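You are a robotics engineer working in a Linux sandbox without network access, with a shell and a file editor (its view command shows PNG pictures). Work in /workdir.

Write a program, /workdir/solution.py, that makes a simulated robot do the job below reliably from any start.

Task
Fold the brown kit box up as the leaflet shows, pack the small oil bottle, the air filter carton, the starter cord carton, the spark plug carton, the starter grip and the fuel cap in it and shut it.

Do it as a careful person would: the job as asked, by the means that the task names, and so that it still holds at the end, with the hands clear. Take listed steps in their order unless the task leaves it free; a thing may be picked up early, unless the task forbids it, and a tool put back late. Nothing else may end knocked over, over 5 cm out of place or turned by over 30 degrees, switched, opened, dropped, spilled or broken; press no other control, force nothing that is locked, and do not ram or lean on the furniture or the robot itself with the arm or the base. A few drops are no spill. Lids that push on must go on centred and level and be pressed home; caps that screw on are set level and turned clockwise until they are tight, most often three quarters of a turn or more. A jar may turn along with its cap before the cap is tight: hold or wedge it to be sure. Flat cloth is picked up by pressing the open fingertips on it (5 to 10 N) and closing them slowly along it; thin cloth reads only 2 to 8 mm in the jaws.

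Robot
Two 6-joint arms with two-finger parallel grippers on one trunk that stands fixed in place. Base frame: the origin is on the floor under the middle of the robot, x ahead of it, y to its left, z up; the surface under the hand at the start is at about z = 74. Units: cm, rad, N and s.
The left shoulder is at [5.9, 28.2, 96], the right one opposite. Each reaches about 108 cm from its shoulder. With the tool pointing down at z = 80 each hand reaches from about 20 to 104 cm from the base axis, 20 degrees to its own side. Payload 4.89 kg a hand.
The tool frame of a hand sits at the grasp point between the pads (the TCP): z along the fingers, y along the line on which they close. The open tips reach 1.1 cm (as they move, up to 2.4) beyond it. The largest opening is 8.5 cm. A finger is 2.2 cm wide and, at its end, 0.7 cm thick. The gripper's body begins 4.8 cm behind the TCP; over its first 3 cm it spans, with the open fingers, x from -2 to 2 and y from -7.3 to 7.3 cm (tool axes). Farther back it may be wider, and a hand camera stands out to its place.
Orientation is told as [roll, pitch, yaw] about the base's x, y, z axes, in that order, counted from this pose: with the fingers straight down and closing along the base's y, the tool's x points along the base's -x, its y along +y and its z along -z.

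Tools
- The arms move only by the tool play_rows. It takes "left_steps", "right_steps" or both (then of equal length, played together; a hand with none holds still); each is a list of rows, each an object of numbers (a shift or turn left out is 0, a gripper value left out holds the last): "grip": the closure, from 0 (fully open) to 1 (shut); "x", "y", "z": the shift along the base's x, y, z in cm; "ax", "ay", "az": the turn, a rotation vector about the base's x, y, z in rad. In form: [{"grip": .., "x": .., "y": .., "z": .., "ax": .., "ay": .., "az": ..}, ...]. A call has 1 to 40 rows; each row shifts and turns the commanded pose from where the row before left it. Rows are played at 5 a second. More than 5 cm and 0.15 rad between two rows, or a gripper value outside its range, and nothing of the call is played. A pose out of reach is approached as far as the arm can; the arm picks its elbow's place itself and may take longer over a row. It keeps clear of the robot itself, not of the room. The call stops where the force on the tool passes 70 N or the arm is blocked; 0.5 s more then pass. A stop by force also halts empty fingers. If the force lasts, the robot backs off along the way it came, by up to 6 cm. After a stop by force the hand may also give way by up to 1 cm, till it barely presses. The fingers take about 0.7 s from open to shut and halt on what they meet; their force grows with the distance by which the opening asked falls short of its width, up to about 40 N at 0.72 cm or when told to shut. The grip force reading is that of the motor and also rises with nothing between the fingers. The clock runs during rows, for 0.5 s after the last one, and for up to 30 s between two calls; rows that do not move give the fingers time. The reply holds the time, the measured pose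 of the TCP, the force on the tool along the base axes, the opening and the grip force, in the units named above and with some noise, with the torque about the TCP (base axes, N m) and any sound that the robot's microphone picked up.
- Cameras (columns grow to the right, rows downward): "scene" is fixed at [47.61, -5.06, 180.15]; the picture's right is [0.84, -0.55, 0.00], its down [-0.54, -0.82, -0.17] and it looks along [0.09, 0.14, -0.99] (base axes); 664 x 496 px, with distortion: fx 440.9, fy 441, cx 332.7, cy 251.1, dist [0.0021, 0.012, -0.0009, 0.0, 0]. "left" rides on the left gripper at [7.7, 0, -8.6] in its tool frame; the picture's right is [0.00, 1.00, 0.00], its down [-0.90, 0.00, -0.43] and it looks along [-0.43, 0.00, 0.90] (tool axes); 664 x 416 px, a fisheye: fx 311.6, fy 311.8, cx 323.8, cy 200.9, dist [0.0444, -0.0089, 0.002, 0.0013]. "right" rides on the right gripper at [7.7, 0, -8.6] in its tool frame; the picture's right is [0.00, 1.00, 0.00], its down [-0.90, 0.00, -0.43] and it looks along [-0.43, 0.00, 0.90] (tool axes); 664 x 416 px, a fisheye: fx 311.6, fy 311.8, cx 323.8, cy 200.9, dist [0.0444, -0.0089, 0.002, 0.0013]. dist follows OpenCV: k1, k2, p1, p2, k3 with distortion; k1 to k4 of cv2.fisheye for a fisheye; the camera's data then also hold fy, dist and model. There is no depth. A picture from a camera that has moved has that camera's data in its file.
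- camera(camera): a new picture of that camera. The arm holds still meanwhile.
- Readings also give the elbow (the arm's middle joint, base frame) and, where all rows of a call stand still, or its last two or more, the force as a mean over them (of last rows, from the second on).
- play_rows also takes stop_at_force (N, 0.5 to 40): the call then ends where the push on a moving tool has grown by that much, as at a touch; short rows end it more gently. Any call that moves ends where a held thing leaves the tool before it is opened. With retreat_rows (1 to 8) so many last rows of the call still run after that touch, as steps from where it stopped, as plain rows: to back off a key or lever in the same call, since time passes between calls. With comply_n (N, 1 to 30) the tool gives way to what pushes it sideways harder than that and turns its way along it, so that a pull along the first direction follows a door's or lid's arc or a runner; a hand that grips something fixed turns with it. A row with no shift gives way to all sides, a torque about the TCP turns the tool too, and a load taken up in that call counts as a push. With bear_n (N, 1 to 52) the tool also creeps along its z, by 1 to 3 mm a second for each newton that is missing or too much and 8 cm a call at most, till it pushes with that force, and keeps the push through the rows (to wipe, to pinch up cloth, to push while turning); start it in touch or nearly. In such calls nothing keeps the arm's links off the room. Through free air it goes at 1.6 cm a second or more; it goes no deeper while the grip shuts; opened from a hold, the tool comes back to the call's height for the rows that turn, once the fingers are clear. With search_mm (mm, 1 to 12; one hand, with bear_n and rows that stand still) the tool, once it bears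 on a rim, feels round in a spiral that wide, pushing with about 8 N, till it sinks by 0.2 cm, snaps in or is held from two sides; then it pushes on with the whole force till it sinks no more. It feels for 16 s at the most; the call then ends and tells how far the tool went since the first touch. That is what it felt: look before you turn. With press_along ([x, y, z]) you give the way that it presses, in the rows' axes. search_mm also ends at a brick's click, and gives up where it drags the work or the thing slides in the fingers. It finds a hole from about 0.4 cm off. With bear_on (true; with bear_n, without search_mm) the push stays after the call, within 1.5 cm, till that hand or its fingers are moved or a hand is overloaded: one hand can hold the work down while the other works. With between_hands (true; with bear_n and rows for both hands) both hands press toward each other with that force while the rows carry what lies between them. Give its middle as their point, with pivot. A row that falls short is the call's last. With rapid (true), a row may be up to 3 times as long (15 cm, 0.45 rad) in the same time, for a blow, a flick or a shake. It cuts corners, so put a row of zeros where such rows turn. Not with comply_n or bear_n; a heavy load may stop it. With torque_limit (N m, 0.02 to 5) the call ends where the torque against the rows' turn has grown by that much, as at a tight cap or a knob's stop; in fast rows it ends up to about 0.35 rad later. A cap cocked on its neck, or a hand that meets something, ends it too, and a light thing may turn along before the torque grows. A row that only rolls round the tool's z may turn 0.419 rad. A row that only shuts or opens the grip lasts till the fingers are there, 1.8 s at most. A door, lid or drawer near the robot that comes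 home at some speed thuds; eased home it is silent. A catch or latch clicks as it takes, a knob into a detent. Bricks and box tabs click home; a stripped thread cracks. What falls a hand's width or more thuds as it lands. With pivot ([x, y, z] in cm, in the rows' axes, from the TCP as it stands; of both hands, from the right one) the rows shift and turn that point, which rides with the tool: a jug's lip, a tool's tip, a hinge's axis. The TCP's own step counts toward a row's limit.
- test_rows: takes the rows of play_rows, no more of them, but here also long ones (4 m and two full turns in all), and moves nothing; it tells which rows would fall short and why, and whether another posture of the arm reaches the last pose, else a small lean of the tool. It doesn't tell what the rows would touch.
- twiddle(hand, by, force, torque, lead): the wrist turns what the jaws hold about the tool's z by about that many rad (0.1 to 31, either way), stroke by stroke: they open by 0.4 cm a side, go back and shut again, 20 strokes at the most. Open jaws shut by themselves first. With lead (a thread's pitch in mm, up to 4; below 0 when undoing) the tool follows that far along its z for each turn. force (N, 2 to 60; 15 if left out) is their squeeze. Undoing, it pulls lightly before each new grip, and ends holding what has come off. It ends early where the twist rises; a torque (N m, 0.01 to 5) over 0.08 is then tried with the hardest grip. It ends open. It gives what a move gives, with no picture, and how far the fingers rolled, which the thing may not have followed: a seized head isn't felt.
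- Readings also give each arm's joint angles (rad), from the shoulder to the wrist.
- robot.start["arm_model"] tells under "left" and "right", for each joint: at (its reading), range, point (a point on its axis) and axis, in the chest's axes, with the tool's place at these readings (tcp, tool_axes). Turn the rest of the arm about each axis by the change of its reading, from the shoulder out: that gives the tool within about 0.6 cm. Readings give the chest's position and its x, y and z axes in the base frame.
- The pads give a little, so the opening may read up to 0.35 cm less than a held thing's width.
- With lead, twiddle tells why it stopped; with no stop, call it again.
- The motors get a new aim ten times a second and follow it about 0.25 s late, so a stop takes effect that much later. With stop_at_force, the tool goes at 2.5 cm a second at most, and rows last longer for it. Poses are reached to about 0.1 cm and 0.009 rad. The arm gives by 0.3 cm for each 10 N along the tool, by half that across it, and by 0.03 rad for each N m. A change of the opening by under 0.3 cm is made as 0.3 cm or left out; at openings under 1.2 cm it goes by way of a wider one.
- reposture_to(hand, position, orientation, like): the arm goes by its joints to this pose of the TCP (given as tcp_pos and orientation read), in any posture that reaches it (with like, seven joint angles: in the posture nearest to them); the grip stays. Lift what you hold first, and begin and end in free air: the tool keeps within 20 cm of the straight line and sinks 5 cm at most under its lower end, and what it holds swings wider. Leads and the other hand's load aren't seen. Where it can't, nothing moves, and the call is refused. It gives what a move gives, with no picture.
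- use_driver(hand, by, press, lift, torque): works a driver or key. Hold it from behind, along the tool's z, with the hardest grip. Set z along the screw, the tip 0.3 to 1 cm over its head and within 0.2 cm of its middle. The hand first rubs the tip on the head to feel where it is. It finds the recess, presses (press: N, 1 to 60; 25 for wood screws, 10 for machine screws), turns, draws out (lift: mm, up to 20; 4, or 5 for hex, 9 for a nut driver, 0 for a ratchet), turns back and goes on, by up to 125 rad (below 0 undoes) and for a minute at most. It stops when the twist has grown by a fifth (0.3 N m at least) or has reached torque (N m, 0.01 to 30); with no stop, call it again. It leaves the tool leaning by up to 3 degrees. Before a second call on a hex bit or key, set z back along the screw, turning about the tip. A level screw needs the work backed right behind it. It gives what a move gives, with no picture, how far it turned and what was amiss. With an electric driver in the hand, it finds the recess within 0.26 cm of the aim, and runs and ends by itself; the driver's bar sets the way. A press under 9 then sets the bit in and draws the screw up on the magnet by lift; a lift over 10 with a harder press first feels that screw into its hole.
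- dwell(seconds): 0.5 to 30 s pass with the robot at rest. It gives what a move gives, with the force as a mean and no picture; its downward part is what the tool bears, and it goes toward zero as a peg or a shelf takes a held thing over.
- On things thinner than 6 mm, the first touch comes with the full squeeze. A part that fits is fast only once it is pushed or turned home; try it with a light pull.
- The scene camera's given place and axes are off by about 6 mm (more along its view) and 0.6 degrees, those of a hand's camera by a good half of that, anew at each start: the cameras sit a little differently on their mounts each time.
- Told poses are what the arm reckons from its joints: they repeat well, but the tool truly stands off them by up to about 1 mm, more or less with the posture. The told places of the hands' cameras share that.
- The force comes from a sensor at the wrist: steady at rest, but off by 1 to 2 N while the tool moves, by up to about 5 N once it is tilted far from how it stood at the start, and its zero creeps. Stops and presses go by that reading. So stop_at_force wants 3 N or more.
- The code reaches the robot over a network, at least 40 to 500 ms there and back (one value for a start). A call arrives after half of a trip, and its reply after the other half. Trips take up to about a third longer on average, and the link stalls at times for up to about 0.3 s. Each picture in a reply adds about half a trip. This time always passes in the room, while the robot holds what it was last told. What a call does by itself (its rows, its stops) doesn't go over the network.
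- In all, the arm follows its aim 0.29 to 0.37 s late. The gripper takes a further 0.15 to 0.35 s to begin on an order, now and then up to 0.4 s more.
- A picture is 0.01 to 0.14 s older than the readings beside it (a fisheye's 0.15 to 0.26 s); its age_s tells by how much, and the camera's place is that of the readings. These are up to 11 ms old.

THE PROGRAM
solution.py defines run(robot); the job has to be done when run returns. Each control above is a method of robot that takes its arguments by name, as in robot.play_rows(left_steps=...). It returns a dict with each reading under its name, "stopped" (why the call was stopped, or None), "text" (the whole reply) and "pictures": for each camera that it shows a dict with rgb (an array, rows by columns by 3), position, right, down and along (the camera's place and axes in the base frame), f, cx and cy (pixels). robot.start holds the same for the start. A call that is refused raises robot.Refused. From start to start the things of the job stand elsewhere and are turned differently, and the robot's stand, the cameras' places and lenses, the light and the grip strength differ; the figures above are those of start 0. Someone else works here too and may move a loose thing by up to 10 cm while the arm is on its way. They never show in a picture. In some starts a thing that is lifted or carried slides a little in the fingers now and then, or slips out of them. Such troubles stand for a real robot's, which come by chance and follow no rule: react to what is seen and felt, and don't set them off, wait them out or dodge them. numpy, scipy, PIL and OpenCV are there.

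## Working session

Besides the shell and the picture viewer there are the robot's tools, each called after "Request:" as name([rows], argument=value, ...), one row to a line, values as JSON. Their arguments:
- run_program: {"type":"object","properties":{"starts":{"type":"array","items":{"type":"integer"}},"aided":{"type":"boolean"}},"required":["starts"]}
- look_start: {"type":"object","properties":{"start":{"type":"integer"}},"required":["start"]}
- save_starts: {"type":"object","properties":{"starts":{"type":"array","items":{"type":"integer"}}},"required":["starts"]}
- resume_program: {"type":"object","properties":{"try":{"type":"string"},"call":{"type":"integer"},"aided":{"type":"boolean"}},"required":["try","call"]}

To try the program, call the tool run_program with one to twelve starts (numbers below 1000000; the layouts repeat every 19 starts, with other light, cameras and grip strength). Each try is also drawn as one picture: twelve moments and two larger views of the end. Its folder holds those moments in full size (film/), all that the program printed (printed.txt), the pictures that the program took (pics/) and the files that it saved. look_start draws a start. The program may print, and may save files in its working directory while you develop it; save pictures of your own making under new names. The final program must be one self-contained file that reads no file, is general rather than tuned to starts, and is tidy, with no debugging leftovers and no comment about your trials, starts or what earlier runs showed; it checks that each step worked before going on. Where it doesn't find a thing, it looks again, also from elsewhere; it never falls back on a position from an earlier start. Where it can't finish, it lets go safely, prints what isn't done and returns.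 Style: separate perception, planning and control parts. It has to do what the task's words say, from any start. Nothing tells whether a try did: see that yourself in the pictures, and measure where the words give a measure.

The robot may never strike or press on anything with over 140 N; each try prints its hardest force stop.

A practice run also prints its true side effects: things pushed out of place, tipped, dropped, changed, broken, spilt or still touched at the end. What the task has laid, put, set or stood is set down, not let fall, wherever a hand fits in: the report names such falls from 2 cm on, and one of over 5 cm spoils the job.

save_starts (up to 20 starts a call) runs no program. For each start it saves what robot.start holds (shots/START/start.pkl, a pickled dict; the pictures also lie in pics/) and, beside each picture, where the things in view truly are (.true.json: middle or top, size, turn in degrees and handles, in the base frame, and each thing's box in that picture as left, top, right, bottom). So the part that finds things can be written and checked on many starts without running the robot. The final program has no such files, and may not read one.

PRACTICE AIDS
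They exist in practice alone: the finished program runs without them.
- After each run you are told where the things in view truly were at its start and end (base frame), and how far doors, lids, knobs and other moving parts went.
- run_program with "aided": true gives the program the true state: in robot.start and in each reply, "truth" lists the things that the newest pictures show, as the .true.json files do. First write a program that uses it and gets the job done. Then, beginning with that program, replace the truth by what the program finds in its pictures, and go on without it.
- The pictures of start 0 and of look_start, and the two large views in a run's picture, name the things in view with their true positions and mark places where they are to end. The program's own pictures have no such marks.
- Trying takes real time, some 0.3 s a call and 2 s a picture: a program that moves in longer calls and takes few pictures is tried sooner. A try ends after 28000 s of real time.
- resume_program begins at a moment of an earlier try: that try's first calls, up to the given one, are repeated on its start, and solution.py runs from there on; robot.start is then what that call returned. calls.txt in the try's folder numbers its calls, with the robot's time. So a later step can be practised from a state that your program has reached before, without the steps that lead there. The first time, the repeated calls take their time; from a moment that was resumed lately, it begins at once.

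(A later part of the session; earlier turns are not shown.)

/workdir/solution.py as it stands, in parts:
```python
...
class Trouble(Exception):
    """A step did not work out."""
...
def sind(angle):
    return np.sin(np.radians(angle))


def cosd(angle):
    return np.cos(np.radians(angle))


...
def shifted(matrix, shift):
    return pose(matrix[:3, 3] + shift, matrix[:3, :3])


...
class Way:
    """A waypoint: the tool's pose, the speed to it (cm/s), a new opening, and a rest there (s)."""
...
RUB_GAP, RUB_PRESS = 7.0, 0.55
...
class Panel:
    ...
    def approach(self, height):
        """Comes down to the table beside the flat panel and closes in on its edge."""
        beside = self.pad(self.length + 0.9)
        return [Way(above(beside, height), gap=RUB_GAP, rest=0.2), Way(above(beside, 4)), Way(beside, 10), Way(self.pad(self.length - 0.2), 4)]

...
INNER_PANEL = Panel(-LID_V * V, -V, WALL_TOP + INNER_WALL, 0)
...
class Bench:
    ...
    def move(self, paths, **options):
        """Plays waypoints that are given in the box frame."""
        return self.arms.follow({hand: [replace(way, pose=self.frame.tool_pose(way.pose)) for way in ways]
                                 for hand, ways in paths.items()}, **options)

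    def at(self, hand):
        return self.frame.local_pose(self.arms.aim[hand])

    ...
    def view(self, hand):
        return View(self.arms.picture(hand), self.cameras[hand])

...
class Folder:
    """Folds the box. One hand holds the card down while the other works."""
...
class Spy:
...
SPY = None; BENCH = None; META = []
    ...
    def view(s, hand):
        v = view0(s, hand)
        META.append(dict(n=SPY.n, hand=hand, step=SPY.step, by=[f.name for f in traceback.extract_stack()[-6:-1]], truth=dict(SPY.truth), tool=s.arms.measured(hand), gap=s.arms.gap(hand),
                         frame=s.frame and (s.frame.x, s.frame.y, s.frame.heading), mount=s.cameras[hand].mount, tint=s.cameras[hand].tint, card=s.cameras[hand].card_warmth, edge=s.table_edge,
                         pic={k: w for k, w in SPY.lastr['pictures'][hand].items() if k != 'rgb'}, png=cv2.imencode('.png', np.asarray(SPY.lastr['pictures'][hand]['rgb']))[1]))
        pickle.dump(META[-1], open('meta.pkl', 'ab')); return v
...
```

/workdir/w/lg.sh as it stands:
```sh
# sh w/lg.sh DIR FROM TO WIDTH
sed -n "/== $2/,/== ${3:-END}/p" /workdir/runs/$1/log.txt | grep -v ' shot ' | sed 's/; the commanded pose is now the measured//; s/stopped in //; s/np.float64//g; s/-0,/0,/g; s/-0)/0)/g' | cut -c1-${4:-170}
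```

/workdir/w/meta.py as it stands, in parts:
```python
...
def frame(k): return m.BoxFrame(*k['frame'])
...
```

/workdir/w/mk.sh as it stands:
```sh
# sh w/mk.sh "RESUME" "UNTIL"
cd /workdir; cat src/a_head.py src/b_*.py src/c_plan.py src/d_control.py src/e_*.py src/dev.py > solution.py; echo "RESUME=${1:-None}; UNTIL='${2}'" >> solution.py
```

```bash
cd /workdir && sh w/lg.sh 046_start22 fold_front crease_lid 150 | sed -n '8,22p'; for d in runs/04[56]_*; do grep -h click $d/log.txt | head -2 | awk '{printf "%s %s %s; ", $3,$4,$5}'; done | cut -c1-1100; echo;  grep -A5 -h '== crease_lid' runs/046_start31/log.txt | head -0; for r in 046_start29 046_start35 045_start0 045_start5 046_start36; do sh w/lg.sh $r crease_lid raise_lid 110 | sed -n '7,10p' | cut -c5-; done
```

```text
#61  190s L(0.0,-13.0,13.7) F(1,0,0) g4.5/0 
#62  198s L(-0.0,-6.6,3.0) F(-1,2,3) g3.5/2 iw=50 fw=90 wt=98 rfe=90 lfe=90
#63  200s L(0.0,-7.6,3.0) F(1,-8,2) g1.5/27 iw=101 wt=72
#64  202s L(-0.0,-7.9,3.1) F(2,1,0) g0.9/28 iw=110 wt=71
#65  206s L(-0.0,-8.0,12.0) F(0,0,-1) g3.0/0 wt=77 iw=102 ls=89 rs=89 box=(59.7, 0.4, 74.1, 179.0, 0)
#66  207s L(0.0,-7.8,7.8) F(2,0,7) g0.0/21 !! heard: click, click wt=81 iw=98
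#67  210s L(-0.0,-7.7,7.8) F(7,-1,19) g0.0/18 wt=85 iw=94
#68  213s L(-0.0,-7.7,7.7) F(9,0,35) g0.0/18 wt=90 iw=89
#69  217s L(0.2,-9.2,27.0) F(0,0,0) g8.5/0 fw=89
>> front 2 1.0 1.0
== crease_lid call 70 t 217 err(0.2,0.0,0.1) iw=89 wt=90 fw=89 rfe=90 lfe=90 lbe=88 rs=89 ls=89 rbe=88
L(-0.0,-7.8,7.8) F(1,-1,6) g0.0/31; L(0.0,-7.8,7.8) F(2,-1,8) g0.0/19; L(0.0,-7.8,7.8) F(1,-1,5) g0.0/34; L(-0.0,-7.8,7.8) F(0,-2,7) g0.0/15; L(-0.1,-7.8,7.8) F(-1,-1,6) g0.0/18; L(-0.0,-7.7,7.8) F(1,-0,5) g0.0/27; L(-0.1,-7.8,7.9) F(-0,1,4) g0.0/18; L(0.1,-7.7,7.8) F(1,-0,5) g0.0/28; L(-0.0,-7.8,7.8) F(1,-1,7) g0.0/25; R(0.0,-7.9,7.8) F(3,-0,5) g0.0/18; L(-0.1,-7.8,7.8) F(2,-2,6) g0.0/16; L(-0.0,-7.8,7.8) F(1,-1,4) g0.0/23; L(-0.0,-7.8,7.8) F(0,-1,6) g0.0/30; L(0.0,-7.8,7.8) F(2,-0,7) g0.0/21; L(-0.0,-7.8,7.8) F(1,-0,8) g0.0/32; L(0.0,-7.8,7.8) F(2,-1,5) g0.0/27; L(-0.0,-7.9,7.8) F(2,-0,4) g0.0/30; L(0.1,-7.9,7.9) F(1,-1,7) g0.0/20; L(-0.1,-7.8,7.9) F(1,-1,7) g0.0/21; L(-0.1,-7.8,7.7) F(3,-2,20) g0.0/27; R(0.0,-7.8,7.9) F(-1,0,5) g0.0/28; L(-0.0,-7.8,7.8) F(1,-1,6) g0.0/33; L(0.0,-7.9,7.8) F(3,-2,6) g0.0/33; 

  258s R(11.1,23.5,1.7) F(6,0,1) g7.1/4 box=(58.2, 6.7, 74.2, -179.0, 0)
  260s R(10.8,23.6,1.7) F(12,1,0) g7.2/6 box=(58.3, 6.7, 74.1, -178.0, 0)
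  264s R(9.0,23.6,5.0) F(10,2,7) g7.3/7 rlw=53 box=(58.4, 6.7, 74.2, -178.0, 0)
  266s R(11.8,23.6,3.9) F(0,0,0) g7.0/0 rlw=24
  270s L(11.0,23.5,1.8) F(3,0,0) g7.1/2 
  272s L(10.6,23.6,1.8) F(13,2,0) g7.2/7 box=(64.3, -7.0, 74.1, 0.0, 0)
  276s L(8.9,23.5,5.0) F(12,1,6) g7.2/8 llw=52 box=(64.3, -7.0, 74.2, 0.0, 0)
  277s L(11.6,23.5,4.0) F(0,1,0) g7.0/0 llw=22
  298s R(11.0,23.5,1.9) F(6,0,0) g7.1/3 box=(64.1, 6.6, 74.2, -179.0, 0)
  300s R(10.8,23.6,1.8) F(12,2,0) g7.2/6 box=(64.2, 6.6, 74.2, -179.0, 0)
  303s R(9.1,23.5,5.0) F(12,3,6) g7.2/8 rlw=51
  304s R(11.8,23.6,3.9) F(-1,0,0) g7.0/0 rlw=22
 249s R(11.3,23.5,1.8) F(13,-1,0) g7.2/7 
 252s R(10.7,23.6,1.8) F(12,2,3) g7.2/8 box=(50.7, 2.3, 74.1, 178.0, 0)
 255s R(9.1,23.6,5.0) F(12,2,7) g7.3/8 rlw=49 box=(50.8, 2.3, 74.2, 178.0, 0)
 256s R(11.7,23.5,4.0) F(-1,0,0) g7.0/0 rlw=21 rbe=88
```

```bash
cd /workdir && for d in runs/046_*; do sh w/lg.sh $(basename $d) fold_front crease_lid 75 | sed -n '2,4p' | cut -d' ' -f4-9 | tr '\n' '|' | sed 's/ g7[^ |]*//g; s/box=[^|]*//g' | cut -c1-150; echo; done; cat > /tmp/exp.py <<'EOF'
def _exp(s):
    bench=s.bench; hand=bench.front; panel=INNER_PANEL; SPY.always=('iw','wt','fw')
    bench.move({hand: panel.approach(10)})
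    bench.move({hand: [Way(bench.at(hand), rest=1.2)]}, bear_n=EXP[0], press_along=(bench.frame.axes @ -panel.out).tolist())
    start=bench.at(hand); radius=panel.length-RUB_PRESS
    for angle in range(8,89,8):
        slack=np.interp(angle,EXP[1],EXP[2])
        bench.move({hand:[Way(shifted(start, (radius+slack)*(panel.out*cosd(angle)+W*sind(angle))-radius*panel.out),2.0)]}); bench.view(hand)
    raise Trouble('exp')
Folder._grip_inner_wall=_exp
EOF
sh w/mk.sh "('046_start36','fold_front')"; cat /tmp/exp.py >> solution.py; echo "EXP=(15,[0,90],[0,0])" >> solution.py
```

```text
L(-0.1,-15.4,1.9) F(0,-2,3) |L(-0.1,-15.2,1.8) F(1,-12,2) |L(-0.1,-9.9,7.2) F(-1,-3,8) iw=18 wt=72|

L(0.0,-15.4,1.8) F(1,-5,2) |L(0.0,-15.3,1.8) F(0,-13,1) |L(0.0,-10.0,7.2) F(3,-4,8) iw=17 wt=74 |

L(-0.1,-15.3,1.9) F(0,-1,0) |L(-0.1,-15.2,1.9) F(1,-16,1) |L(-0.1,-9.9,7.3) F(1,-3,6) iw=15 wt=75|

L(0.1,-15.3,1.9) F(1,-2,2) |L(0.0,-15.1,1.8) F(2,-14,0) |L(-0.0,-9.8,7.2) F(-1,-4,8) iw=16 wt=75 |

L(-0.1,-15.4,1.8) F(0,-6,1) |L(-0.1,-15.2,1.8) F(1,-14,0) |L(-0.1,-10.0,7.2) F(0,-4,8) iw=15 wt=75 |

L(-0.1,-15.3,1.9) F(0,-2,2) |L(-0.1,-15.1,1.8) F(-1,-15,0) |L(-0.0,-9.9,6.9) F(0,-4,2) iw=14 fw=8 wt=69|

L(-0.0,-15.4,1.9) F(-2,0,0) |L(-0.0,-15.1,1.8) F(-1,-14,1) |L(0.0,-9.8,7.3) F(-1,-3,8) iw=16 wt=75 |

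L(-0.1,-15.3,1.8) F(0,-1,2) |L(-0.1,-15.1,1.7) F(0,-14,0) |L(-0.1,-9.9,7.2) F(2,-4,8) iw=15 wt=74|

R(0.0,-15.4,1.9) F(0,-2,2) |R(-0.1,-15.1,1.8) F(0,-15,1) |R(-0.1,-9.9,7.0) F(0,-4,2) iw=14 fw=8 wt=68|

L(-0.0,-15.4,1.9) F(0,-5,3) |L(-0.1,-15.3,1.8) F(1,-14,2) |L(-0.0,-9.9,7.0) F(-1,-2,2) iw=71 wt=26 |

L(-0.1,-15.4,1.8) F(-1,-4,1) |L(-0.1,-15.3,1.8) F(1,-14,1) |L(-0.1,-10.1,7.2) F(1,-4,9) iw=16 wt=74 |

L(-0.0,-15.3,1.9) F(0,-2,2) |L(-0.0,-15.2,1.8) F(0,-14,2) |L(-0.1,-9.9,7.2) F(1,-3,8) iw=16 wt=74|
```

Request:
resume_program(try="046_start36", call=83, aided=true)

```text
start 36: the program ran to its end; ended at 235 s after 26 calls; force stops 0; side effects: none; picture: runs/047_start36/film.png
truly, at the start (base frame, cm): brown kit box middle [74.3, -5.8, 74.1], turned -164.0 degrees; small oil bottle middle [75.1, -48.9, 75.0], turned -97.0 degrees; brown kit box inside top [74.3, -6.0, 74.3], turned -164.0 degrees; air filter carton middle [87.3, 24.4, 75.0], turned 102.0 degrees; starter cord carton middle [55.8, 32.2, 75.0], turned -1.0 degrees; spark plug carton middle [96.6, 30.0, 75.1], turned 126.0 degrees; starter grip middle [54.5, -26.7, 74.9], turned 87.0 degrees; fuel cap middle [82.2, -42.7, 75.0], turned 102.0 degrees; brown kit box right lid wing middle [68.5, -29.6, 74.1], turned to 0.0 degrees (shut 90.0, open 0.0); brown kit box right back ear middle [64.6, -19.8, 74.1], turned to 0.0 degrees (shut 90.0, open 0.0); brown kit box lid middle [80.1, -25.9, 74.1], turned to 0.0 degrees (shut 90.0, open 0.0); brown kit box back wall middle [77.3, -16.1, 74.1], turned to -0.0 degrees (shut 90.0, open 0.0); brown kit box right side middle [61.6, -9.5, 74.1], turned to 0.0 degrees (shut 90.0, open 0.0); brown kit box lid flap middle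 [82.8, -35.3, 74.1], turned to 0.0 degrees (shut 90.0, open 0.0); brown kit box inner wall middle [69.7, 10.0, 74.1], turned to -0.0 degrees (shut 90.0, open 0.0); brown kit box wall top middle [70.5, 7.2, 74.1], turned to -0.0 degrees (shut 90.0, open 0.0)
truly, at the end (base frame, cm): brown kit box middle [64.2, -0.4, 74.1], turned -180.0 degrees; small oil bottle middle [75.1, -48.9, 75.0], turned -97.0 degrees; brown kit box inside top [64.2, -0.5, 74.3], turned -180.0 degrees; air filter carton middle [87.3, 24.4, 75.0], turned 102.0 degrees; starter cord carton middle [55.8, 32.2, 75.0], turned -1.0 degrees; spark plug carton middle [94.1, 29.6, 75.1], turned 111.0 degrees; starter grip middle [56.6, -41.8, 74.9], turned 87.0 degrees; fuel cap middle [82.2, -42.7, 75.0], turned 102.0 degrees; brown kit box left front ear middle [72.1, 7.6, 76.9], turned to 88.4 degrees (shut 90.0, open 0.0); brown kit box right front ear middle [56.4, 7.5, 76.8], turned to 87.8 degrees (shut 90.0, open 0.0); brown kit box left back ear middle [72.3, -8.3, 76.9], turned to 87.6 degrees (shut 90.0, open 0.0); brown kit box inner wall middle [64.1, 15.6, 75.7], turned to 32.9 degrees (shut 90.0, open 0.0); brown kit box right back ear middle [56.4, -8.4, 76.8], turned to 86.4 degrees (shut 90.0, open 0.0); brown kit box front wall middle [64.2, 10.4, 74.2], turned to 0.4 degrees (shut 90.0, open 0.0); brown kit box wall top middle [64.2, 13.2, 74.2], turned to 2.0 degrees (shut 90.0, open 0.0); brown kit box right side middle [53.5, -0.4, 76.7], turned to 87.7 degrees (shut 90.0, open 0.0)
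truly, parts that move: brown kit box right lid wing turns from 90 (shut) to 0 (open) degrees: 0 at the start, 0 to 0.5 on the way, 0.5 at the end; brown kit box right back ear turns from 90 (shut) to 0 (open) degrees: 0 at the start, -55.7 to 155.8 on the way, 86.4 at the end; brown kit box lid turns from 90 (shut) to 0 (open) degrees: 0 at the start, -0.1 to 0 on the way, -0.1 at the end; brown kit box back wall turns from 90 (shut) to 0 (open) degrees: -0 at the start, -0.1 to 0.2 on the way, 0.2 at the end; brown kit box right side turns from 90 (shut) to 0 (open) degrees: 0 at the start, 0 to 154.1 on the way, 87.7 at the end; brown kit box lid flap turns from 90 (shut) to 0 (open) degrees: 0 at the start, 0 to 0.8 on the way, 0.8 at the end; brown kit box inner wall turns from 90 (shut) to 0 (open) degrees: -0 at the start, -0 to 69 on the way, 32.9 at the end; brown kit box wall top turns from 90 (shut) to 0 (open) degrees: -0 at the start, -0.2 to 15.2 on the way, 2 at the end
Stopped because exp. Not done: folding the front wall, creasing the wings and the flap, raising the lid, packing, shutting the lid.
```

```bash
cd /workdir && d=$(ls -d runs/* | tail -1); echo $d; sed 's/box=.*//; s/ [lr][a-z]*=[0-9-]*//g' $d/log.txt | awk '/shot/{sub(/.*shot [a-z]*/,""); print; next} {printf "\n%s", $0}' | grep . | cut -c1-120
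```

```text
runs/047_start36
/workdir/runs/047_start36
== fold_front call 83 t 205 err(-0.2,0.0,0.3) 
#84  209s L(-0.1,-15.4,1.9) F(1,-5,3) g7.1/3 iw=0 wt=0 fw=0 
#85  211s L(-0.0,-15.2,1.8) F(0,-13,1) g7.3/8 iw=0 wt=0 fw=0
#86  212s L(-0.0,-15.2,2.4) F(0,-13,0) g7.3/7 iw=2 wt=2 fw=1 iw=2 wt=2 fw=1
#88  214s L(-0.1,-14.9,3.3) F(1,-15,2) g7.3/9 iw=8 wt=8 fw=1  iw=8 wt=8 fw=1
#90  215s L(-0.1,-14.6,3.9) F(1,-17,3) g7.4/10 iw=12 wt=12 fw=0  iw=12 wt=12 fw=0
#92  216s L(-0.1,-14.2,4.6) F(-2,-17,6) g7.5/11 iw=18 wt=15 fw=0 iw=18 wt=15 fw=0
#94  217s L(-0.1,-13.9,5.1) F(-1,-16,7) g7.5/10 iw=25 wt=15 fw=0 iw=25 wt=15 fw=0
#96  218s L(-0.1,-13.3,5.7) F(-1,-12,8) g7.4/9 iw=35 wt=15 fw=0 iw=35 wt=15 fw=0
#98  220s L(-0.1,-12.7,6.1) F(-2,-12,10) g7.4/9 iw=44 wt=15 fw=0 iw=44 wt=15 fw=0
#100  221s L(-0.0,-12.2,6.4) F(-3,-10,12) g7.3/8 iw=54 wt=13 fw=0 iw=54 wt=13 fw=0
#102  222s L(-0.0,-11.3,6.6) F(-3,-5,10) g7.2/6 iw=69 fw=0 wt=10 iw=69 fw=0 wt=10
#104  224s L(0.2,-10.7,6.3) F(1,-4,0) g7.1/2 iw=64 fw=9 wt=12 iw=64 fw=9 wt=12
#106  225s L(0.1,-10.1,6.8) F(3,-4,-1) g7.1/2 iw=64 fw=15 wt=13 iw=64 fw=15 wt=13
== FAIL fold_front Trouble('exp') iw=64 wt=13 fw=15 
#108  230s L(-0.1,-10.1,24.0) F(-0,0,-1) g8.1/0 fw=0
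#109  235s R(0.1,3.5,24.0) F(-1,-1,-1) g1.0/0 iw=33 fw=0 wt=2 
== END t 235 iw=33 wt=2 
== parts oil[-10.9, 48.5, 1.0] filt[-23.1, -24.8, 1.0] cord[8.4, -32.6, 1.0] plug[-29.9, -30.0, 1.1] star[7.6, 41.4, 0.9
```

```bash
cd /workdir && ls && wc -l src/*.py && cat w/mk.sh && cat src/e_job.py
```

```text
pics
runs
shots
solution.py
src
start0
w
  135 src/a_head.py
  261 src/b_see.py
  200 src/b_see2.py
  433 src/c_plan.py
  102 src/d_control.py
  107 src/dev.py
  519 src/e_job.py
 1757 total
# sh w/mk.sh "RESUME" "UNTIL"
cd /workdir; cat src/a_head.py src/b_*.py src/c_plan.py src/d_control.py src/e_*.py src/dev.py > solution.py; echo "RESUME=${1:-None}; UNTIL='${2}'" >> solution.py


# ----------------------------------------------------------------------------
# Control: keeping track of the box and the parts
# ----------------------------------------------------------------------------

class Bench:
    """The arms at the table, and what is known of where things lie."""

    def __init__(self, robot):
        self.arms = Arms(robot)
        self.cameras = {hand: Camera() for hand in HANDS}
        self.table_edge = self.frame = self.first_sighting = None
        self.parts = {}
        self.lid_raised = False

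    @property
    def front(self):
        return self.frame.front_hand

    @property
    def lid(self):
        return self.frame.lid_hand

    def move(self, paths, **options):
        """Plays waypoints that are given in the box frame."""
        return self.arms.follow({hand: [replace(way, pose=self.frame.tool_pose(way.pose)) for way in ways]
                                 for hand, ways in paths.items()}, **options)

    def at(self, hand):
        return self.frame.local_pose(self.arms.aim[hand])

    def raised(self, hand, height=11.0):
        """A waypoint in the box frame straight above the hand, at this height at least."""
        return Way(above(self.at(hand), max(height, self.at(hand)[2, 3])))

    def route(self, hand, end, height, speed=22.0):
        """Waypoints in the base frame from where a hand is to over a pose, round the leaflet and over the lid."""
        poses = route(self.arms.aim[hand], end, height, self.table_edge)
        return [Way(matrix, speed) for matrix in (over_lid(poses, self.frame) if self.lid_raised else poses)]

    def withdraw(self, hand):
        """Eases a hand's grip and takes it straight up."""
        here = self.arms.aim[hand]
        self.arms.follow({hand: [Way(here, gap=self.arms.gap(hand) + 1.0, rest=0.8), Way(above(here, max(here[2, 3], TABLE_Z + 24)), 10)]})

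    def view(self, hand):
        return View(self.arms.picture(hand), self.cameras[hand])

    def look_round(self, stations, hands=HANDS):
        """Views of the whole table from high above it."""
        self.arms.follow({hand: [Way(above(self.arms.aim[hand], max(self.arms.aim[hand][2, 3], TABLE_Z + 22)))] for hand in hands})
        views = []
        for station in stations:
            self.arms.follow({hand: [Way(survey_pose(hand, station), gap=MAX_GAP, rest=0.6)] for hand in hands})
            views += [self.view(hand) for hand in hands]
        return views

    def survey(self):
        """Finds the table's edge, the flat blank and the parts, and learns the cameras' mounts."""
        views = []
        for stations in SURVEYS:
            views += self.look_round(stations)
            if self.frame is None and not self._find_blank(views):
                continue
            self._note_parts(views, [part for part in PARTS if part not in self.parts])
            if len(self.parts) == len(PARTS):
                break
        if self.frame is None:
            raise Trouble('the flat box was not found')

    def _find_blank(self, views):
        self.table_edge = find_table_edge(views)
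        if self.table_edge is None:
            return False
        rough = search_box(views, (BLANK,), (self.table_edge + 5, -30), (self.table_edge + 40, 30), range(0, 360, 3))
        sighting = Sighting(list(views), (BLANK,), rough)
        fit_box([sighting], calibrate=True)
        if support(views, sighting.frame, BLANK) < 0.6:
            return False
        self.frame, self.first_sighting = sighting.frame, sighting
        for camera in self.cameras.values():
            learn_colours(camera, views, self.table_edge, self.frame)
        return True

    def _note_parts(self, views, parts):
        for part in parts:
            found = find_part(views, part, (self.table_edge, -62), (self.table_edge + 65, 62), 0.16)
            if found is not None:
                self.parts[part] = found

    def search_part(self, part):
        """Looks for a part that isn't where it was, from one round of stations after another."""
        self.parts.pop(part, None)
        for stations in SURVEYS:
            self._note_parts(self.look_round(stations), [part])
            if part in self.parts:
                return
        raise Trouble(f'the {part.name} was not found')

    def look(self, *hands, shift=(0.0, 0.0, 0.0)):
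        """Views of the box from its two ends."""
        stations = {self.front: FRONT_LOOK, self.lid: LID_LOOK}
        self.move({hand: [self.raised(hand), Way(shifted(stations[hand], np.array(shift)), gap=MAX_GAP, rest=0.6)] for hand in hands})
        return [self.view(hand) for hand in hands]

    def sharpen(self, views, *outlines):
        """Corrects the box's place on the edges in these views. Tells whether they bear it out."""
        sighting = Sighting(views, outlines, self.frame)
        fit_box([sighting])
        if min(support(views, sighting.frame, outline) for outline in outlines) < 0.6:
            return False
        self.frame = sighting.frame
        return True

    def locate_box(self, *outlines):
        """Finds the box with both hands, also where it isn't where it was. Returns the views."""
        for shift in ((0.0, 0.0, 0.0), (0.0, 0.0, 0.0), (3.0, 0.0, 8.0), (-4.0, 0.0, 8.0)):
            views, known = self.look(*HANDS, shift=shift), self.frame
            found = self.sharpen(views, *outlines)
            if not found:
                middle = np.array([known.x, known.y])
                self.frame = search_box(views, outlines, middle - 15, middle + 15, known.heading + np.arange(-36, 37, 3))
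                found = self.sharpen(views, *outlines)
            if not found:
                self.frame = known
            elif np.hypot(self.frame.x - known.x, self.frame.y - known.y) < 5.0:
                return views
        raise Trouble('the box was not found again')


# ----------------------------------------------------------------------------
# Control: handling the parts
# ----------------------------------------------------------------------------

class Packer:
    """Moves the parts out of the way and into the box."""
    TRIES = 4

    def __init__(self, bench):
        self.bench, self.arms = bench, bench.arms
        self.holding = None

    def clear_working_area(self):
        """Sets aside the parts that lie where the blank or the fingers have to go."""
        bench = self.bench
        area = working_area(bench.frame, working_frame(bench.frame, bench.table_edge))
        for part in PARTS:
            for _ in range(self.TRIES):
                if part not in bench.parts or clearance(area, part, bench.parts[part]) > 1.5:
                    break
                self._attempt(lambda: self._set_aside(self._take(part), area))
            else:
                raise Trouble(f'the {part.name} stays in the way')

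    def gather(self):
        """Draws the parts that lie far out nearer, while nothing stands in the way."""
        for part in list(self.bench.parts):
            if not self._plan(part).upright:
                self._reach(part)

    def pack(self):
        """Puts each part at its place in the tray, and checks at the end that they all still lie there."""
        bench = self.bench
        bench.locate_box(TRAY)
        for part in PARTS:
            self._pack(part)
        views = bench.locate_box(TRAY)
        for part in PARTS:
            if not self._seen_packed(views, part):
                self._sight(part)
                if not is_packed(part, bench.parts[part], bench.frame):
                    self._pack(part)

    def lower_held_part(self):
        """Brings a part that is still in the fingers straight down until it rests."""
        if self.holding:
            hand = self.holding.hand
            self.arms.follow({hand: [Way(above(self.arms.aim[hand], self.holding.pose[2, 3]), 2.5)]}, stop_at_force=4.0)

    def _attempt(self, step):
        """Runs a step; after a slip the hand opens and rises, ready to look for the part."""
        try:
            return step()
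        except Slip:
            hand, self.holding = self.holding.hand, None
            self.bench.move({hand: [self.bench.raised(hand, 14.0)]})
            return False

    def _pack(self, part):
        if not any(self._attempt(lambda: self._put_in(part)) for _ in range(self.TRIES)):
            raise Trouble(f'the {part.name} is not packed')

    def _put_in(self, part):
        bench = self.bench
        grasp = self._take(part)
        self._set_down(grasp, slot_pose(grasp, bench.frame), 11.0)
        self.arms.follow({grasp.hand: [Way(above(self.arms.aim[grasp.hand], TABLE_Z + 15), gap=MAX_GAP, rest=0.8)]})
        views = [bench.view(grasp.hand)] + bench.look(grasp.hand)
        bench.sharpen(views[1:], TRAY)
        return self._seen_packed(views, part)

    def _seen_packed(self, views, part):
        """Notes where these views show a part near its place in the tray. Tells whether it lies well."""
        bench = self.bench
        u, v, direction = SLOTS[part]
        slot = bench.frame.points([u, v, 0.0])[:2]
        found = find_part(views, part, slot - 4, slot + 4, 0.08, CARD)
        bench.parts[part] = found or Found(*slot, bench.frame.heading + 90 + direction, 0.0)
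        return found is not None and is_packed(part, found, bench.frame)

    def _set_aside(self, grasp, area):
        bench = self.bench
        found = bench.parts[grasp.part]
        spot = free_spot(area, bench.table_edge, grasp.part, found, [other for other in bench.parts.values() if other is not found])
        self._set_down(grasp, shifted(grasp.pose, np.r_[spot.xy - found.xy, -grasp.floor]), 7.0)
        bench.parts[grasp.part] = spot

    def _hover(self, grasp):
        """Parks the other hand and brings this one over a part."""
        bench, other = self.bench, next(hand for hand in HANDS if hand != grasp.hand)
        self.arms.follow({other: bench.route(other, parking_pose(other, bench.frame), 24.0)})
        ways = bench.route(grasp.hand, grasp.hover, 14.0)
        self.arms.follow({grasp.hand: [replace(ways[0], gap=MAX_GAP)] + ways[1:] + [Way(grasp.hover, rest=0.6)]})

    def _plan(self, part):
        found = self.bench.parts[part]
        return plan_grasp('left' if found.y > self.bench.frame.y else 'right', part, found, floor_under(found, self.bench.frame))

    def _sight(self, part):
        """Looks at a part from right above it until it lies as it was expected to. Returns its grasp."""
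        bench = self.bench
        for _ in range(2 * self.TRIES):
            if part not in bench.parts:
                bench.search_part(part)
            expected, grasp = bench.parts[part], self._plan(part)
            self._hover(grasp)
            found = find_part([bench.view(grasp.hand)], part, expected.xy - 12, expected.xy + 12, 0.08, grasp.floor)
            if found is None:
                del bench.parts[part]
                continue
            bench.parts[part] = found
            better = self._plan(part)
            step = difference(grasp.pose, better.pose)
            if better.hand == grasp.hand and np.linalg.norm(step[:3]) < 2.0 and np.linalg.norm(step[3:]) < 0.4:
                return better
        raise Trouble(f'the {part.name} could not be made out')

    def _reach(self, part):
        """Sights a part, and hooks it nearer as long as an upright hand doesn't reach it. Returns its grasp."""
        for _ in range(self.TRIES):
            grasp = self._sight(part)
            if grasp.upright:
                return grasp
            hand, found = grasp.hand, self.bench.parts[part]
            behind, pull = plan_hook(hand, part, found)
            self.arms.follow({hand: [Way(shifted(behind, W * 8), gap=0.0, rest=0.4), Way(shifted(behind, W * 3), 12)]})
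            self.arms.follow({hand: [Way(behind, 2.5)]}, stop_at_force=4.0)
            end = shifted(self.arms.aim[hand], pull)
            self.arms.follow({hand: [Way(end, 5), Way(shifted(end, W * 8), 10)]})
            self.bench.parts[part] = Found(*(found.xy + pull[:2]), found.heading, 0.0)
        raise Trouble(f'the {part.name} is out of reach')

    def _take(self, part):
        """Grips a part where it lies."""
        for _ in range(self.TRIES):
            grasp = self._reach(part)
            hand, over = grasp.hand, shifted(grasp.pose, W * (part.height + 0.5))
            self.arms.follow({hand: [Way(shifted(over, W * 3), gap=part.width + 1.6, rest=0.4), Way(over, 12)]})
            if not self.arms.follow({hand: [Way(grasp.pose, 2.5)]}, stop_at_force=5.0):
                self.arms.follow({hand: [Way(grasp.pose, gap=part.width - 0.7, rest=1.0)]})
                if abs(self.arms.gap(hand) - part.width + 0.1) < 0.35:
                    self.holding = grasp
                    return grasp
            self.arms.follow({hand: [Way(self.arms.aim[hand], gap=max(self.arms.gap(hand), part.width) + 1.0, rest=0.6), Way(grasp.hover, 10)]})
        raise Trouble(f'the {part.name} could not be gripped')

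    def _set_down(self, grasp, target, height):
        """Carries the held part to a pose, lowers it by feel and lets go."""
        hand = grasp.hand
        self.arms.follow({hand: self.bench.route(hand, target, height, 14.0)}, carrying=True)
        INHAND(self, grasp)
        self.arms.follow({hand: [Way(shifted(target, W * 3.0), 10)]}, carrying=True)
        self.arms.follow({hand: [Way(shifted(target, W * 0.4), 2.5), Way(shifted(target, -W * 0.05), 1.0)]}, carrying=True, stop_at_force=4.0)
        self.arms.follow({hand: [Way(self.arms.aim[hand], gap=grasp.part.width + 0.7, rest=0.8)]})
        self.holding = None
        self.arms.follow({hand: [Way(shifted(self.arms.aim[hand], W * 3), 8), Way(above(self.arms.aim[hand], TABLE_Z + 12))]})


# ----------------------------------------------------------------------------
# Control: folding the box
# ----------------------------------------------------------------------------

class Folder:
    """Folds the box. One hand holds the card down while the other works."""
    TRIES = 3

    def __init__(self, bench):
        self.bench, self.arms = bench, bench.arms

    def square_blank(self):
        """Slides the blank under both hands' fingertips to its working place. It lags behind them, so they go farther."""
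        bench, lead = self.bench, 1.2
        goal = working_frame(bench.frame, bench.table_edge)
        for _ in range(2 * self.TRIES):
            start = bench.frame
            self._slide(goal, lead)
            views = bench.locate_box(BLANK)
            if well_placed(bench.frame, goal):
                sighting = Sighting(views, (BLANK,), bench.frame)
                fit_box([bench.first_sighting, sighting], calibrate=True)
                bench.frame = sighting.frame
                return
            asked, made = travel(start, goal), travel(start, bench.frame)
            DBG('slide', lead, (asked @ made) / (asked @ asked) / lead)
            lead = np.clip(lead * (asked @ asked) / max(asked @ made, 0.1), 1.0, 2.0)
        raise Trouble('the blank could not be slid to a working place')

    def _slide(self, goal, lead):
        bench, rotation = self.bench, hand_down(0, 8, 0)
        bench.move({hand: [bench.raised(hand, 16.0)] + plan_press(spot[:2], rotation, 0.65, MAX_GAP)
                    for hand, spot in zip((bench.front, bench.lid), SLIDE_SPOTS)})
        frames = frames_between(bench.frame, goal, int(lead * abs(travel(bench.frame, goal)).max() / 0.9) + 2, lead)
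        self.arms.follow({hand: [Way(frame.tool_pose(bench.at(hand))) for frame in frames] for hand in HANDS})
        bench.frame = goal

    def _hold(self, hand, point, rotation, press=1.6, level=CARD):
        self.bench.move({hand: [self.bench.raised(hand)] + plan_press(point, rotation, press, level=level)})
        if self.arms.force(hand)[2] < 10 * press:
            raise Trouble('the hand that should hold the box down meets nothing')

    def _lift_edge(self, hand, panel, press=15.0, end=56):
        """Rubs a flat panel's edge up with one pad, so that it stays a little open."""
        bench = self.bench
        for height in (10.0, 4.0, 4.0):
            bench.move({hand: panel.approach(height)})
            bench.move({hand: [Way(bench.at(hand), rest=1.2)]}, bear_n=press, press_along=(bench.frame.axes @ -panel.out).tolist())
            arc = panel.rub_up(bench.at(hand), end)
            bench.move({hand: arc})
            loaded = self.arms.force(hand)
            bench.move({hand: panel.let_back(arc)})
            if np.linalg.norm(loaded - self.arms.force(hand)) > 2.0:
                return
        raise Trouble('a panel could not be lifted off the table')

    def _stand_up(self, lifted, pushed, rotation, end, hold, back, press=15.0):
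        """Lifts a flat panel's edge at one place and pushes the panel over at another, so that it stays standing."""
        bench = self.bench
        self._lift_edge(bench.lid, lifted, press)
        bench.move({bench.lid: pushed.push_over(bench.at(bench.lid), rotation, end, hold, back)})

    def _fold_until_done(self, name, hand, fold, is_open, sides=(1, -1), shift=(0.0, 0.0, 0.0)):
        """Folds a panel on each side, looks at them and folds again those that are still open."""
        for _ in range(self.TRIES):
            for su in sides:
                fold(su)
            view, = self.bench.look(hand, shift=shift)
            sides = [su for su in sides if is_open(view, su)]
            DBG('open', name, sides)
            if not sides:
                return
        raise Trouble(f'{name} does not stay folded')

    def fold_sides(self):
        """Stands both side walls up."""
        bench, rotation = self.bench, hand_down(90, 18, 90)

        def fold(su):
            bench.move({bench.lid: [Way(tips_at((0, 6, 9), rotation))]})
            self._stand_up(side_panel(su, 1.5), side_panel(su, 2.3), rotation, 165, 4.0, 75)
            bench.move({bench.lid: [Way(tips_at((0, 6, 9), rotation))]})

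        self._hold(bench.front, (0, -1), hand_down(0, 40, -90))
        bench.sharpen(bench.look(bench.lid), BLANK)
        self._fold_until_done('a side wall', bench.lid, fold, lambda view, su: side_is_open(view, bench.frame, su), shift=-4 * V)

    def fold_ears(self):
        """Turns the back ears in, then the front ones."""
        bench = self.bench
        self._fold_ears(bench.lid, 1, FLAT_LID)
        bench.move({bench.front: [bench.raised(bench.front, 12.0), Way(tips_at((0, -16, 16), hand_down(-90)))]})
        self._hold(bench.lid, (0, 2.3), hand_down(90, 26, 90))
        self._fold_ears(bench.front, -1, FLAT_FRONT)

    def _fold_ears(self, hand, sv, outline):
        bench = self.bench

        def is_open(view, su):
            bench.sharpen([view], outline)
            return ear_is_open(view, bench.frame, su, sv)

        bench.sharpen(bench.look(hand), outline)
        self._fold_until_done('an ear', hand, lambda su: bench.move({hand: plan_ear(su, sv)}), is_open)

    def fold_front(self):
        """Rolls the front wall over the ears and presses its tabs home."""
        bench, hand = self.bench, self.bench.front
        self._grip_inner_wall()
        bench.move({hand: plan_front_crease()})
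        for _ in range(self.TRIES):
            clicks = self.arms.clicks
            self._roll_front()
            views = bench.look(hand)
            DBG('front', self.arms.clicks - clicks, round(support(views, bench.frame, FRONT_WALL, 0.4), 2), round(support(views, bench.frame, TRAY, 0.4), 2))
            if self.arms.clicks > clicks and support(views, bench.frame, FRONT_WALL, 0.4) > 0.6:
                return
        raise Trouble('the front wall does not lock')

    def _grip_inner_wall(self):
        bench, hand = self.bench, self.bench.front
        for _ in range(self.TRIES):
            self._lift_edge(hand, INNER_PANEL, end=88)
            bench.move({hand: [bench.raised(hand, 10.0)] + plan_fork()})
            if self._holds_card(hand):
                return
            bench.move({hand: plan_fork()[1::-1]})
        raise Trouble('the inner wall could not be gripped')

    def _holds_card(self, hand):
        return self.arms.gap(hand) > 0.12

    def _roll_front(self):
        bench, hand = self.bench, self.bench.front
        bench.move({hand: plan_roll()})
        bench.move({hand: [Way(squeezing(2.2), 3, gap=0.0, rest=0.6)]})
        for _ in range(20):
            if self.arms.gap(hand) < 1.1:
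                break
            bench.move({hand: [Way(squeezing(self.arms.gap(hand) - 0.5), 2, rest=0.6)]})
        bench.move({hand: [Way(bench.at(hand), rest=0.6), Way(bench.at(hand), gap=3.0, rest=1.0), bench.raised(hand, 12.0)]})
        bench.move({hand: plan_press((0, -7.8), hand_down(0), 0.3, level=5.5)})
        for force in (20, 35):
            bench.move({hand: [Way(bench.at(hand), rest=1.6)]}, bear_n=force)

    def crease_lid(self):
        """Stands the lid's two wings and its flap up while the lid lies flat."""
        bench, hand, rotation = self.bench, self.bench.lid, hand_down(90, 18, 90)

        def fold_wing(su):
            bench.move({hand: [Way(tips_at((0, 28.5, 9), rotation))]})
            self._stand_up(wing_panel(su, 23.5), wing_panel(su, 24), rotation, 175 + 3 * su, 4.0, 80)
            bench.move({hand: [Way(tips_at((0, 28.5, 9), rotation))]})

        def fold_flap(_):
            bench.move({hand: [Way(tips_at((0, 33, 10), hand_down(0)), gap=RUB_GAP)]})
            self._stand_up(FLAP_PANEL, FLAP_PANEL, hand_down(0, 8, 90), 112, 1.0, 50, press=18.0)

        bench.locate_box(FLAT_LID, TRAY)
        bench.move({hand: [Way(pose((0, 31, 24), hand_down(90)))]})
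        self._hold(bench.front, (0, 19.9), hand_down(0, 40, -90))
        self._fold_until_done('a wing', hand, fold_wing, lambda view, su: wing_is_open(view, bench.frame, su), shift=5 * V)
        self._hold(bench.front, (0, 17), hand_down(0, 40, -90), 1.7)
        self._fold_until_done('the flap', hand, fold_flap, lambda view, _: flap_is_open(view, bench.frame), (1,), 5 * V)

    def raise_lid(self):
        """Sets the back wall's crease, so that wall and lid stand off the table."""
        bench, hand = self.bench, self.bench.lid
        self._hold(bench.front, (0, 2), hand_down(0, 32, -90), 1.3)
        for _ in range(self.TRIES):
            bench.move({hand: plan_pinch()})
            if self._holds_card(hand):
                bench.move({hand: plan_back_crease()})
                bench.lid_raised = True
                return
            bench.move({hand: plan_pinch()[1::-1]})
        raise Trouble('the flap could not be gripped')

    def shut_lid(self):
        """Shuts the lid, and looks whether it stays down with the hands off it."""
        bench = self.bench
        for _ in range(self.TRIES):
            self._tuck_lid_in()
            views = dict(zip(HANDS, bench.locate_box(TRAY)))
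            if lid_is_shut(views[bench.front], views[bench.lid], bench.frame):
                return
        raise Trouble('the lid does not stay shut')

    def _tuck_lid_in(self):
        """One hand lowers the lid while the other tucks its flap in behind the front wall."""
        bench, front, lid = self.bench, self.bench.front, self.bench.lid
        self._hold(front, (0, -7.6), hand_down(0, 55, -90), 0.6, 5.4)
        bench.move({lid: plan_lid_push()})
        bench.move({front: [Way(shifted(bench.at(front), W * 1.5 - V), 8), Way(shifted(tucking(62, 50, 2.5), -V * 4))]})
        bench.move({front: [Way(shifted(tucking(66, 50, 1.3), -V * 2))], lid: [Way(straddling(68), 3)]})
        bench.move({front: [Way(tucking(66, flap, 1.3), 5) for flap in (50, 62, 74, 86, 98, 110)]})
        for angle in (74, 79, 83):
            bench.move({front: [Way(shifted(tucking(66, 110, 1.3), -0.15 * (V + W)), 2.5)], lid: [Way(straddling(angle), 1.5)]})
        bench.move({front: [Way(shifted(bench.at(front), W * 0.5 - V * 2), 4), Way(tips_at((0, -10, 9), hand_down(0, 55, -90)))]})
        bench.move({lid: [Way(straddling(angle), 3) for angle in (87, 92)]})
        bench.move({front: plan_press((0, -6.6), hand_down(0, 55, -90), 0.6, level=5.4)[1:]})
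        bench.move({front: [bench.raised(front, 16.0)],
                    lid: [Way(shifted(bench.at(lid), 1.5 * (V + W)), 6), Way(shifted(bench.at(lid), V * 6 + W * 10))]})


def run(robot):
    """Folds the tray, packs it and shuts it, step by step; a step that can't be finished ends the job."""
    bench = Bench(robot)
    packer, folder = Packer(bench), Folder(bench)
    steps = [('finding the box and the parts', bench.survey),
             ('making room', packer.clear_working_area),
             ('squaring the blank', folder.square_blank),
             ('gathering the parts', packer.gather),
             ('folding the sides', folder.fold_sides),
             ('folding the ears', folder.fold_ears),
             ('folding the front wall', folder.fold_front),
             ('creasing the wings and the flap', folder.crease_lid),
             ('raising the lid', folder.raise_lid),
             ('packing', packer.pack),
             ('shutting the lid', folder.shut_lid)]
    for index, (_, step) in enumerate(steps):
        try:
            step()
        except (Trouble, robot.Refused) as trouble:
            print(f"Stopped because {trouble}. Not done: {', '.join(name for name, _ in steps[index:])}.")
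            for release in (packer.lower_held_part, lambda: bench.withdraw('left'), lambda: bench.withdraw('right')):
                with suppress(Trouble, robot.Refused):
                    release()
            return
    print('The box is folded, packed and shut.')
```

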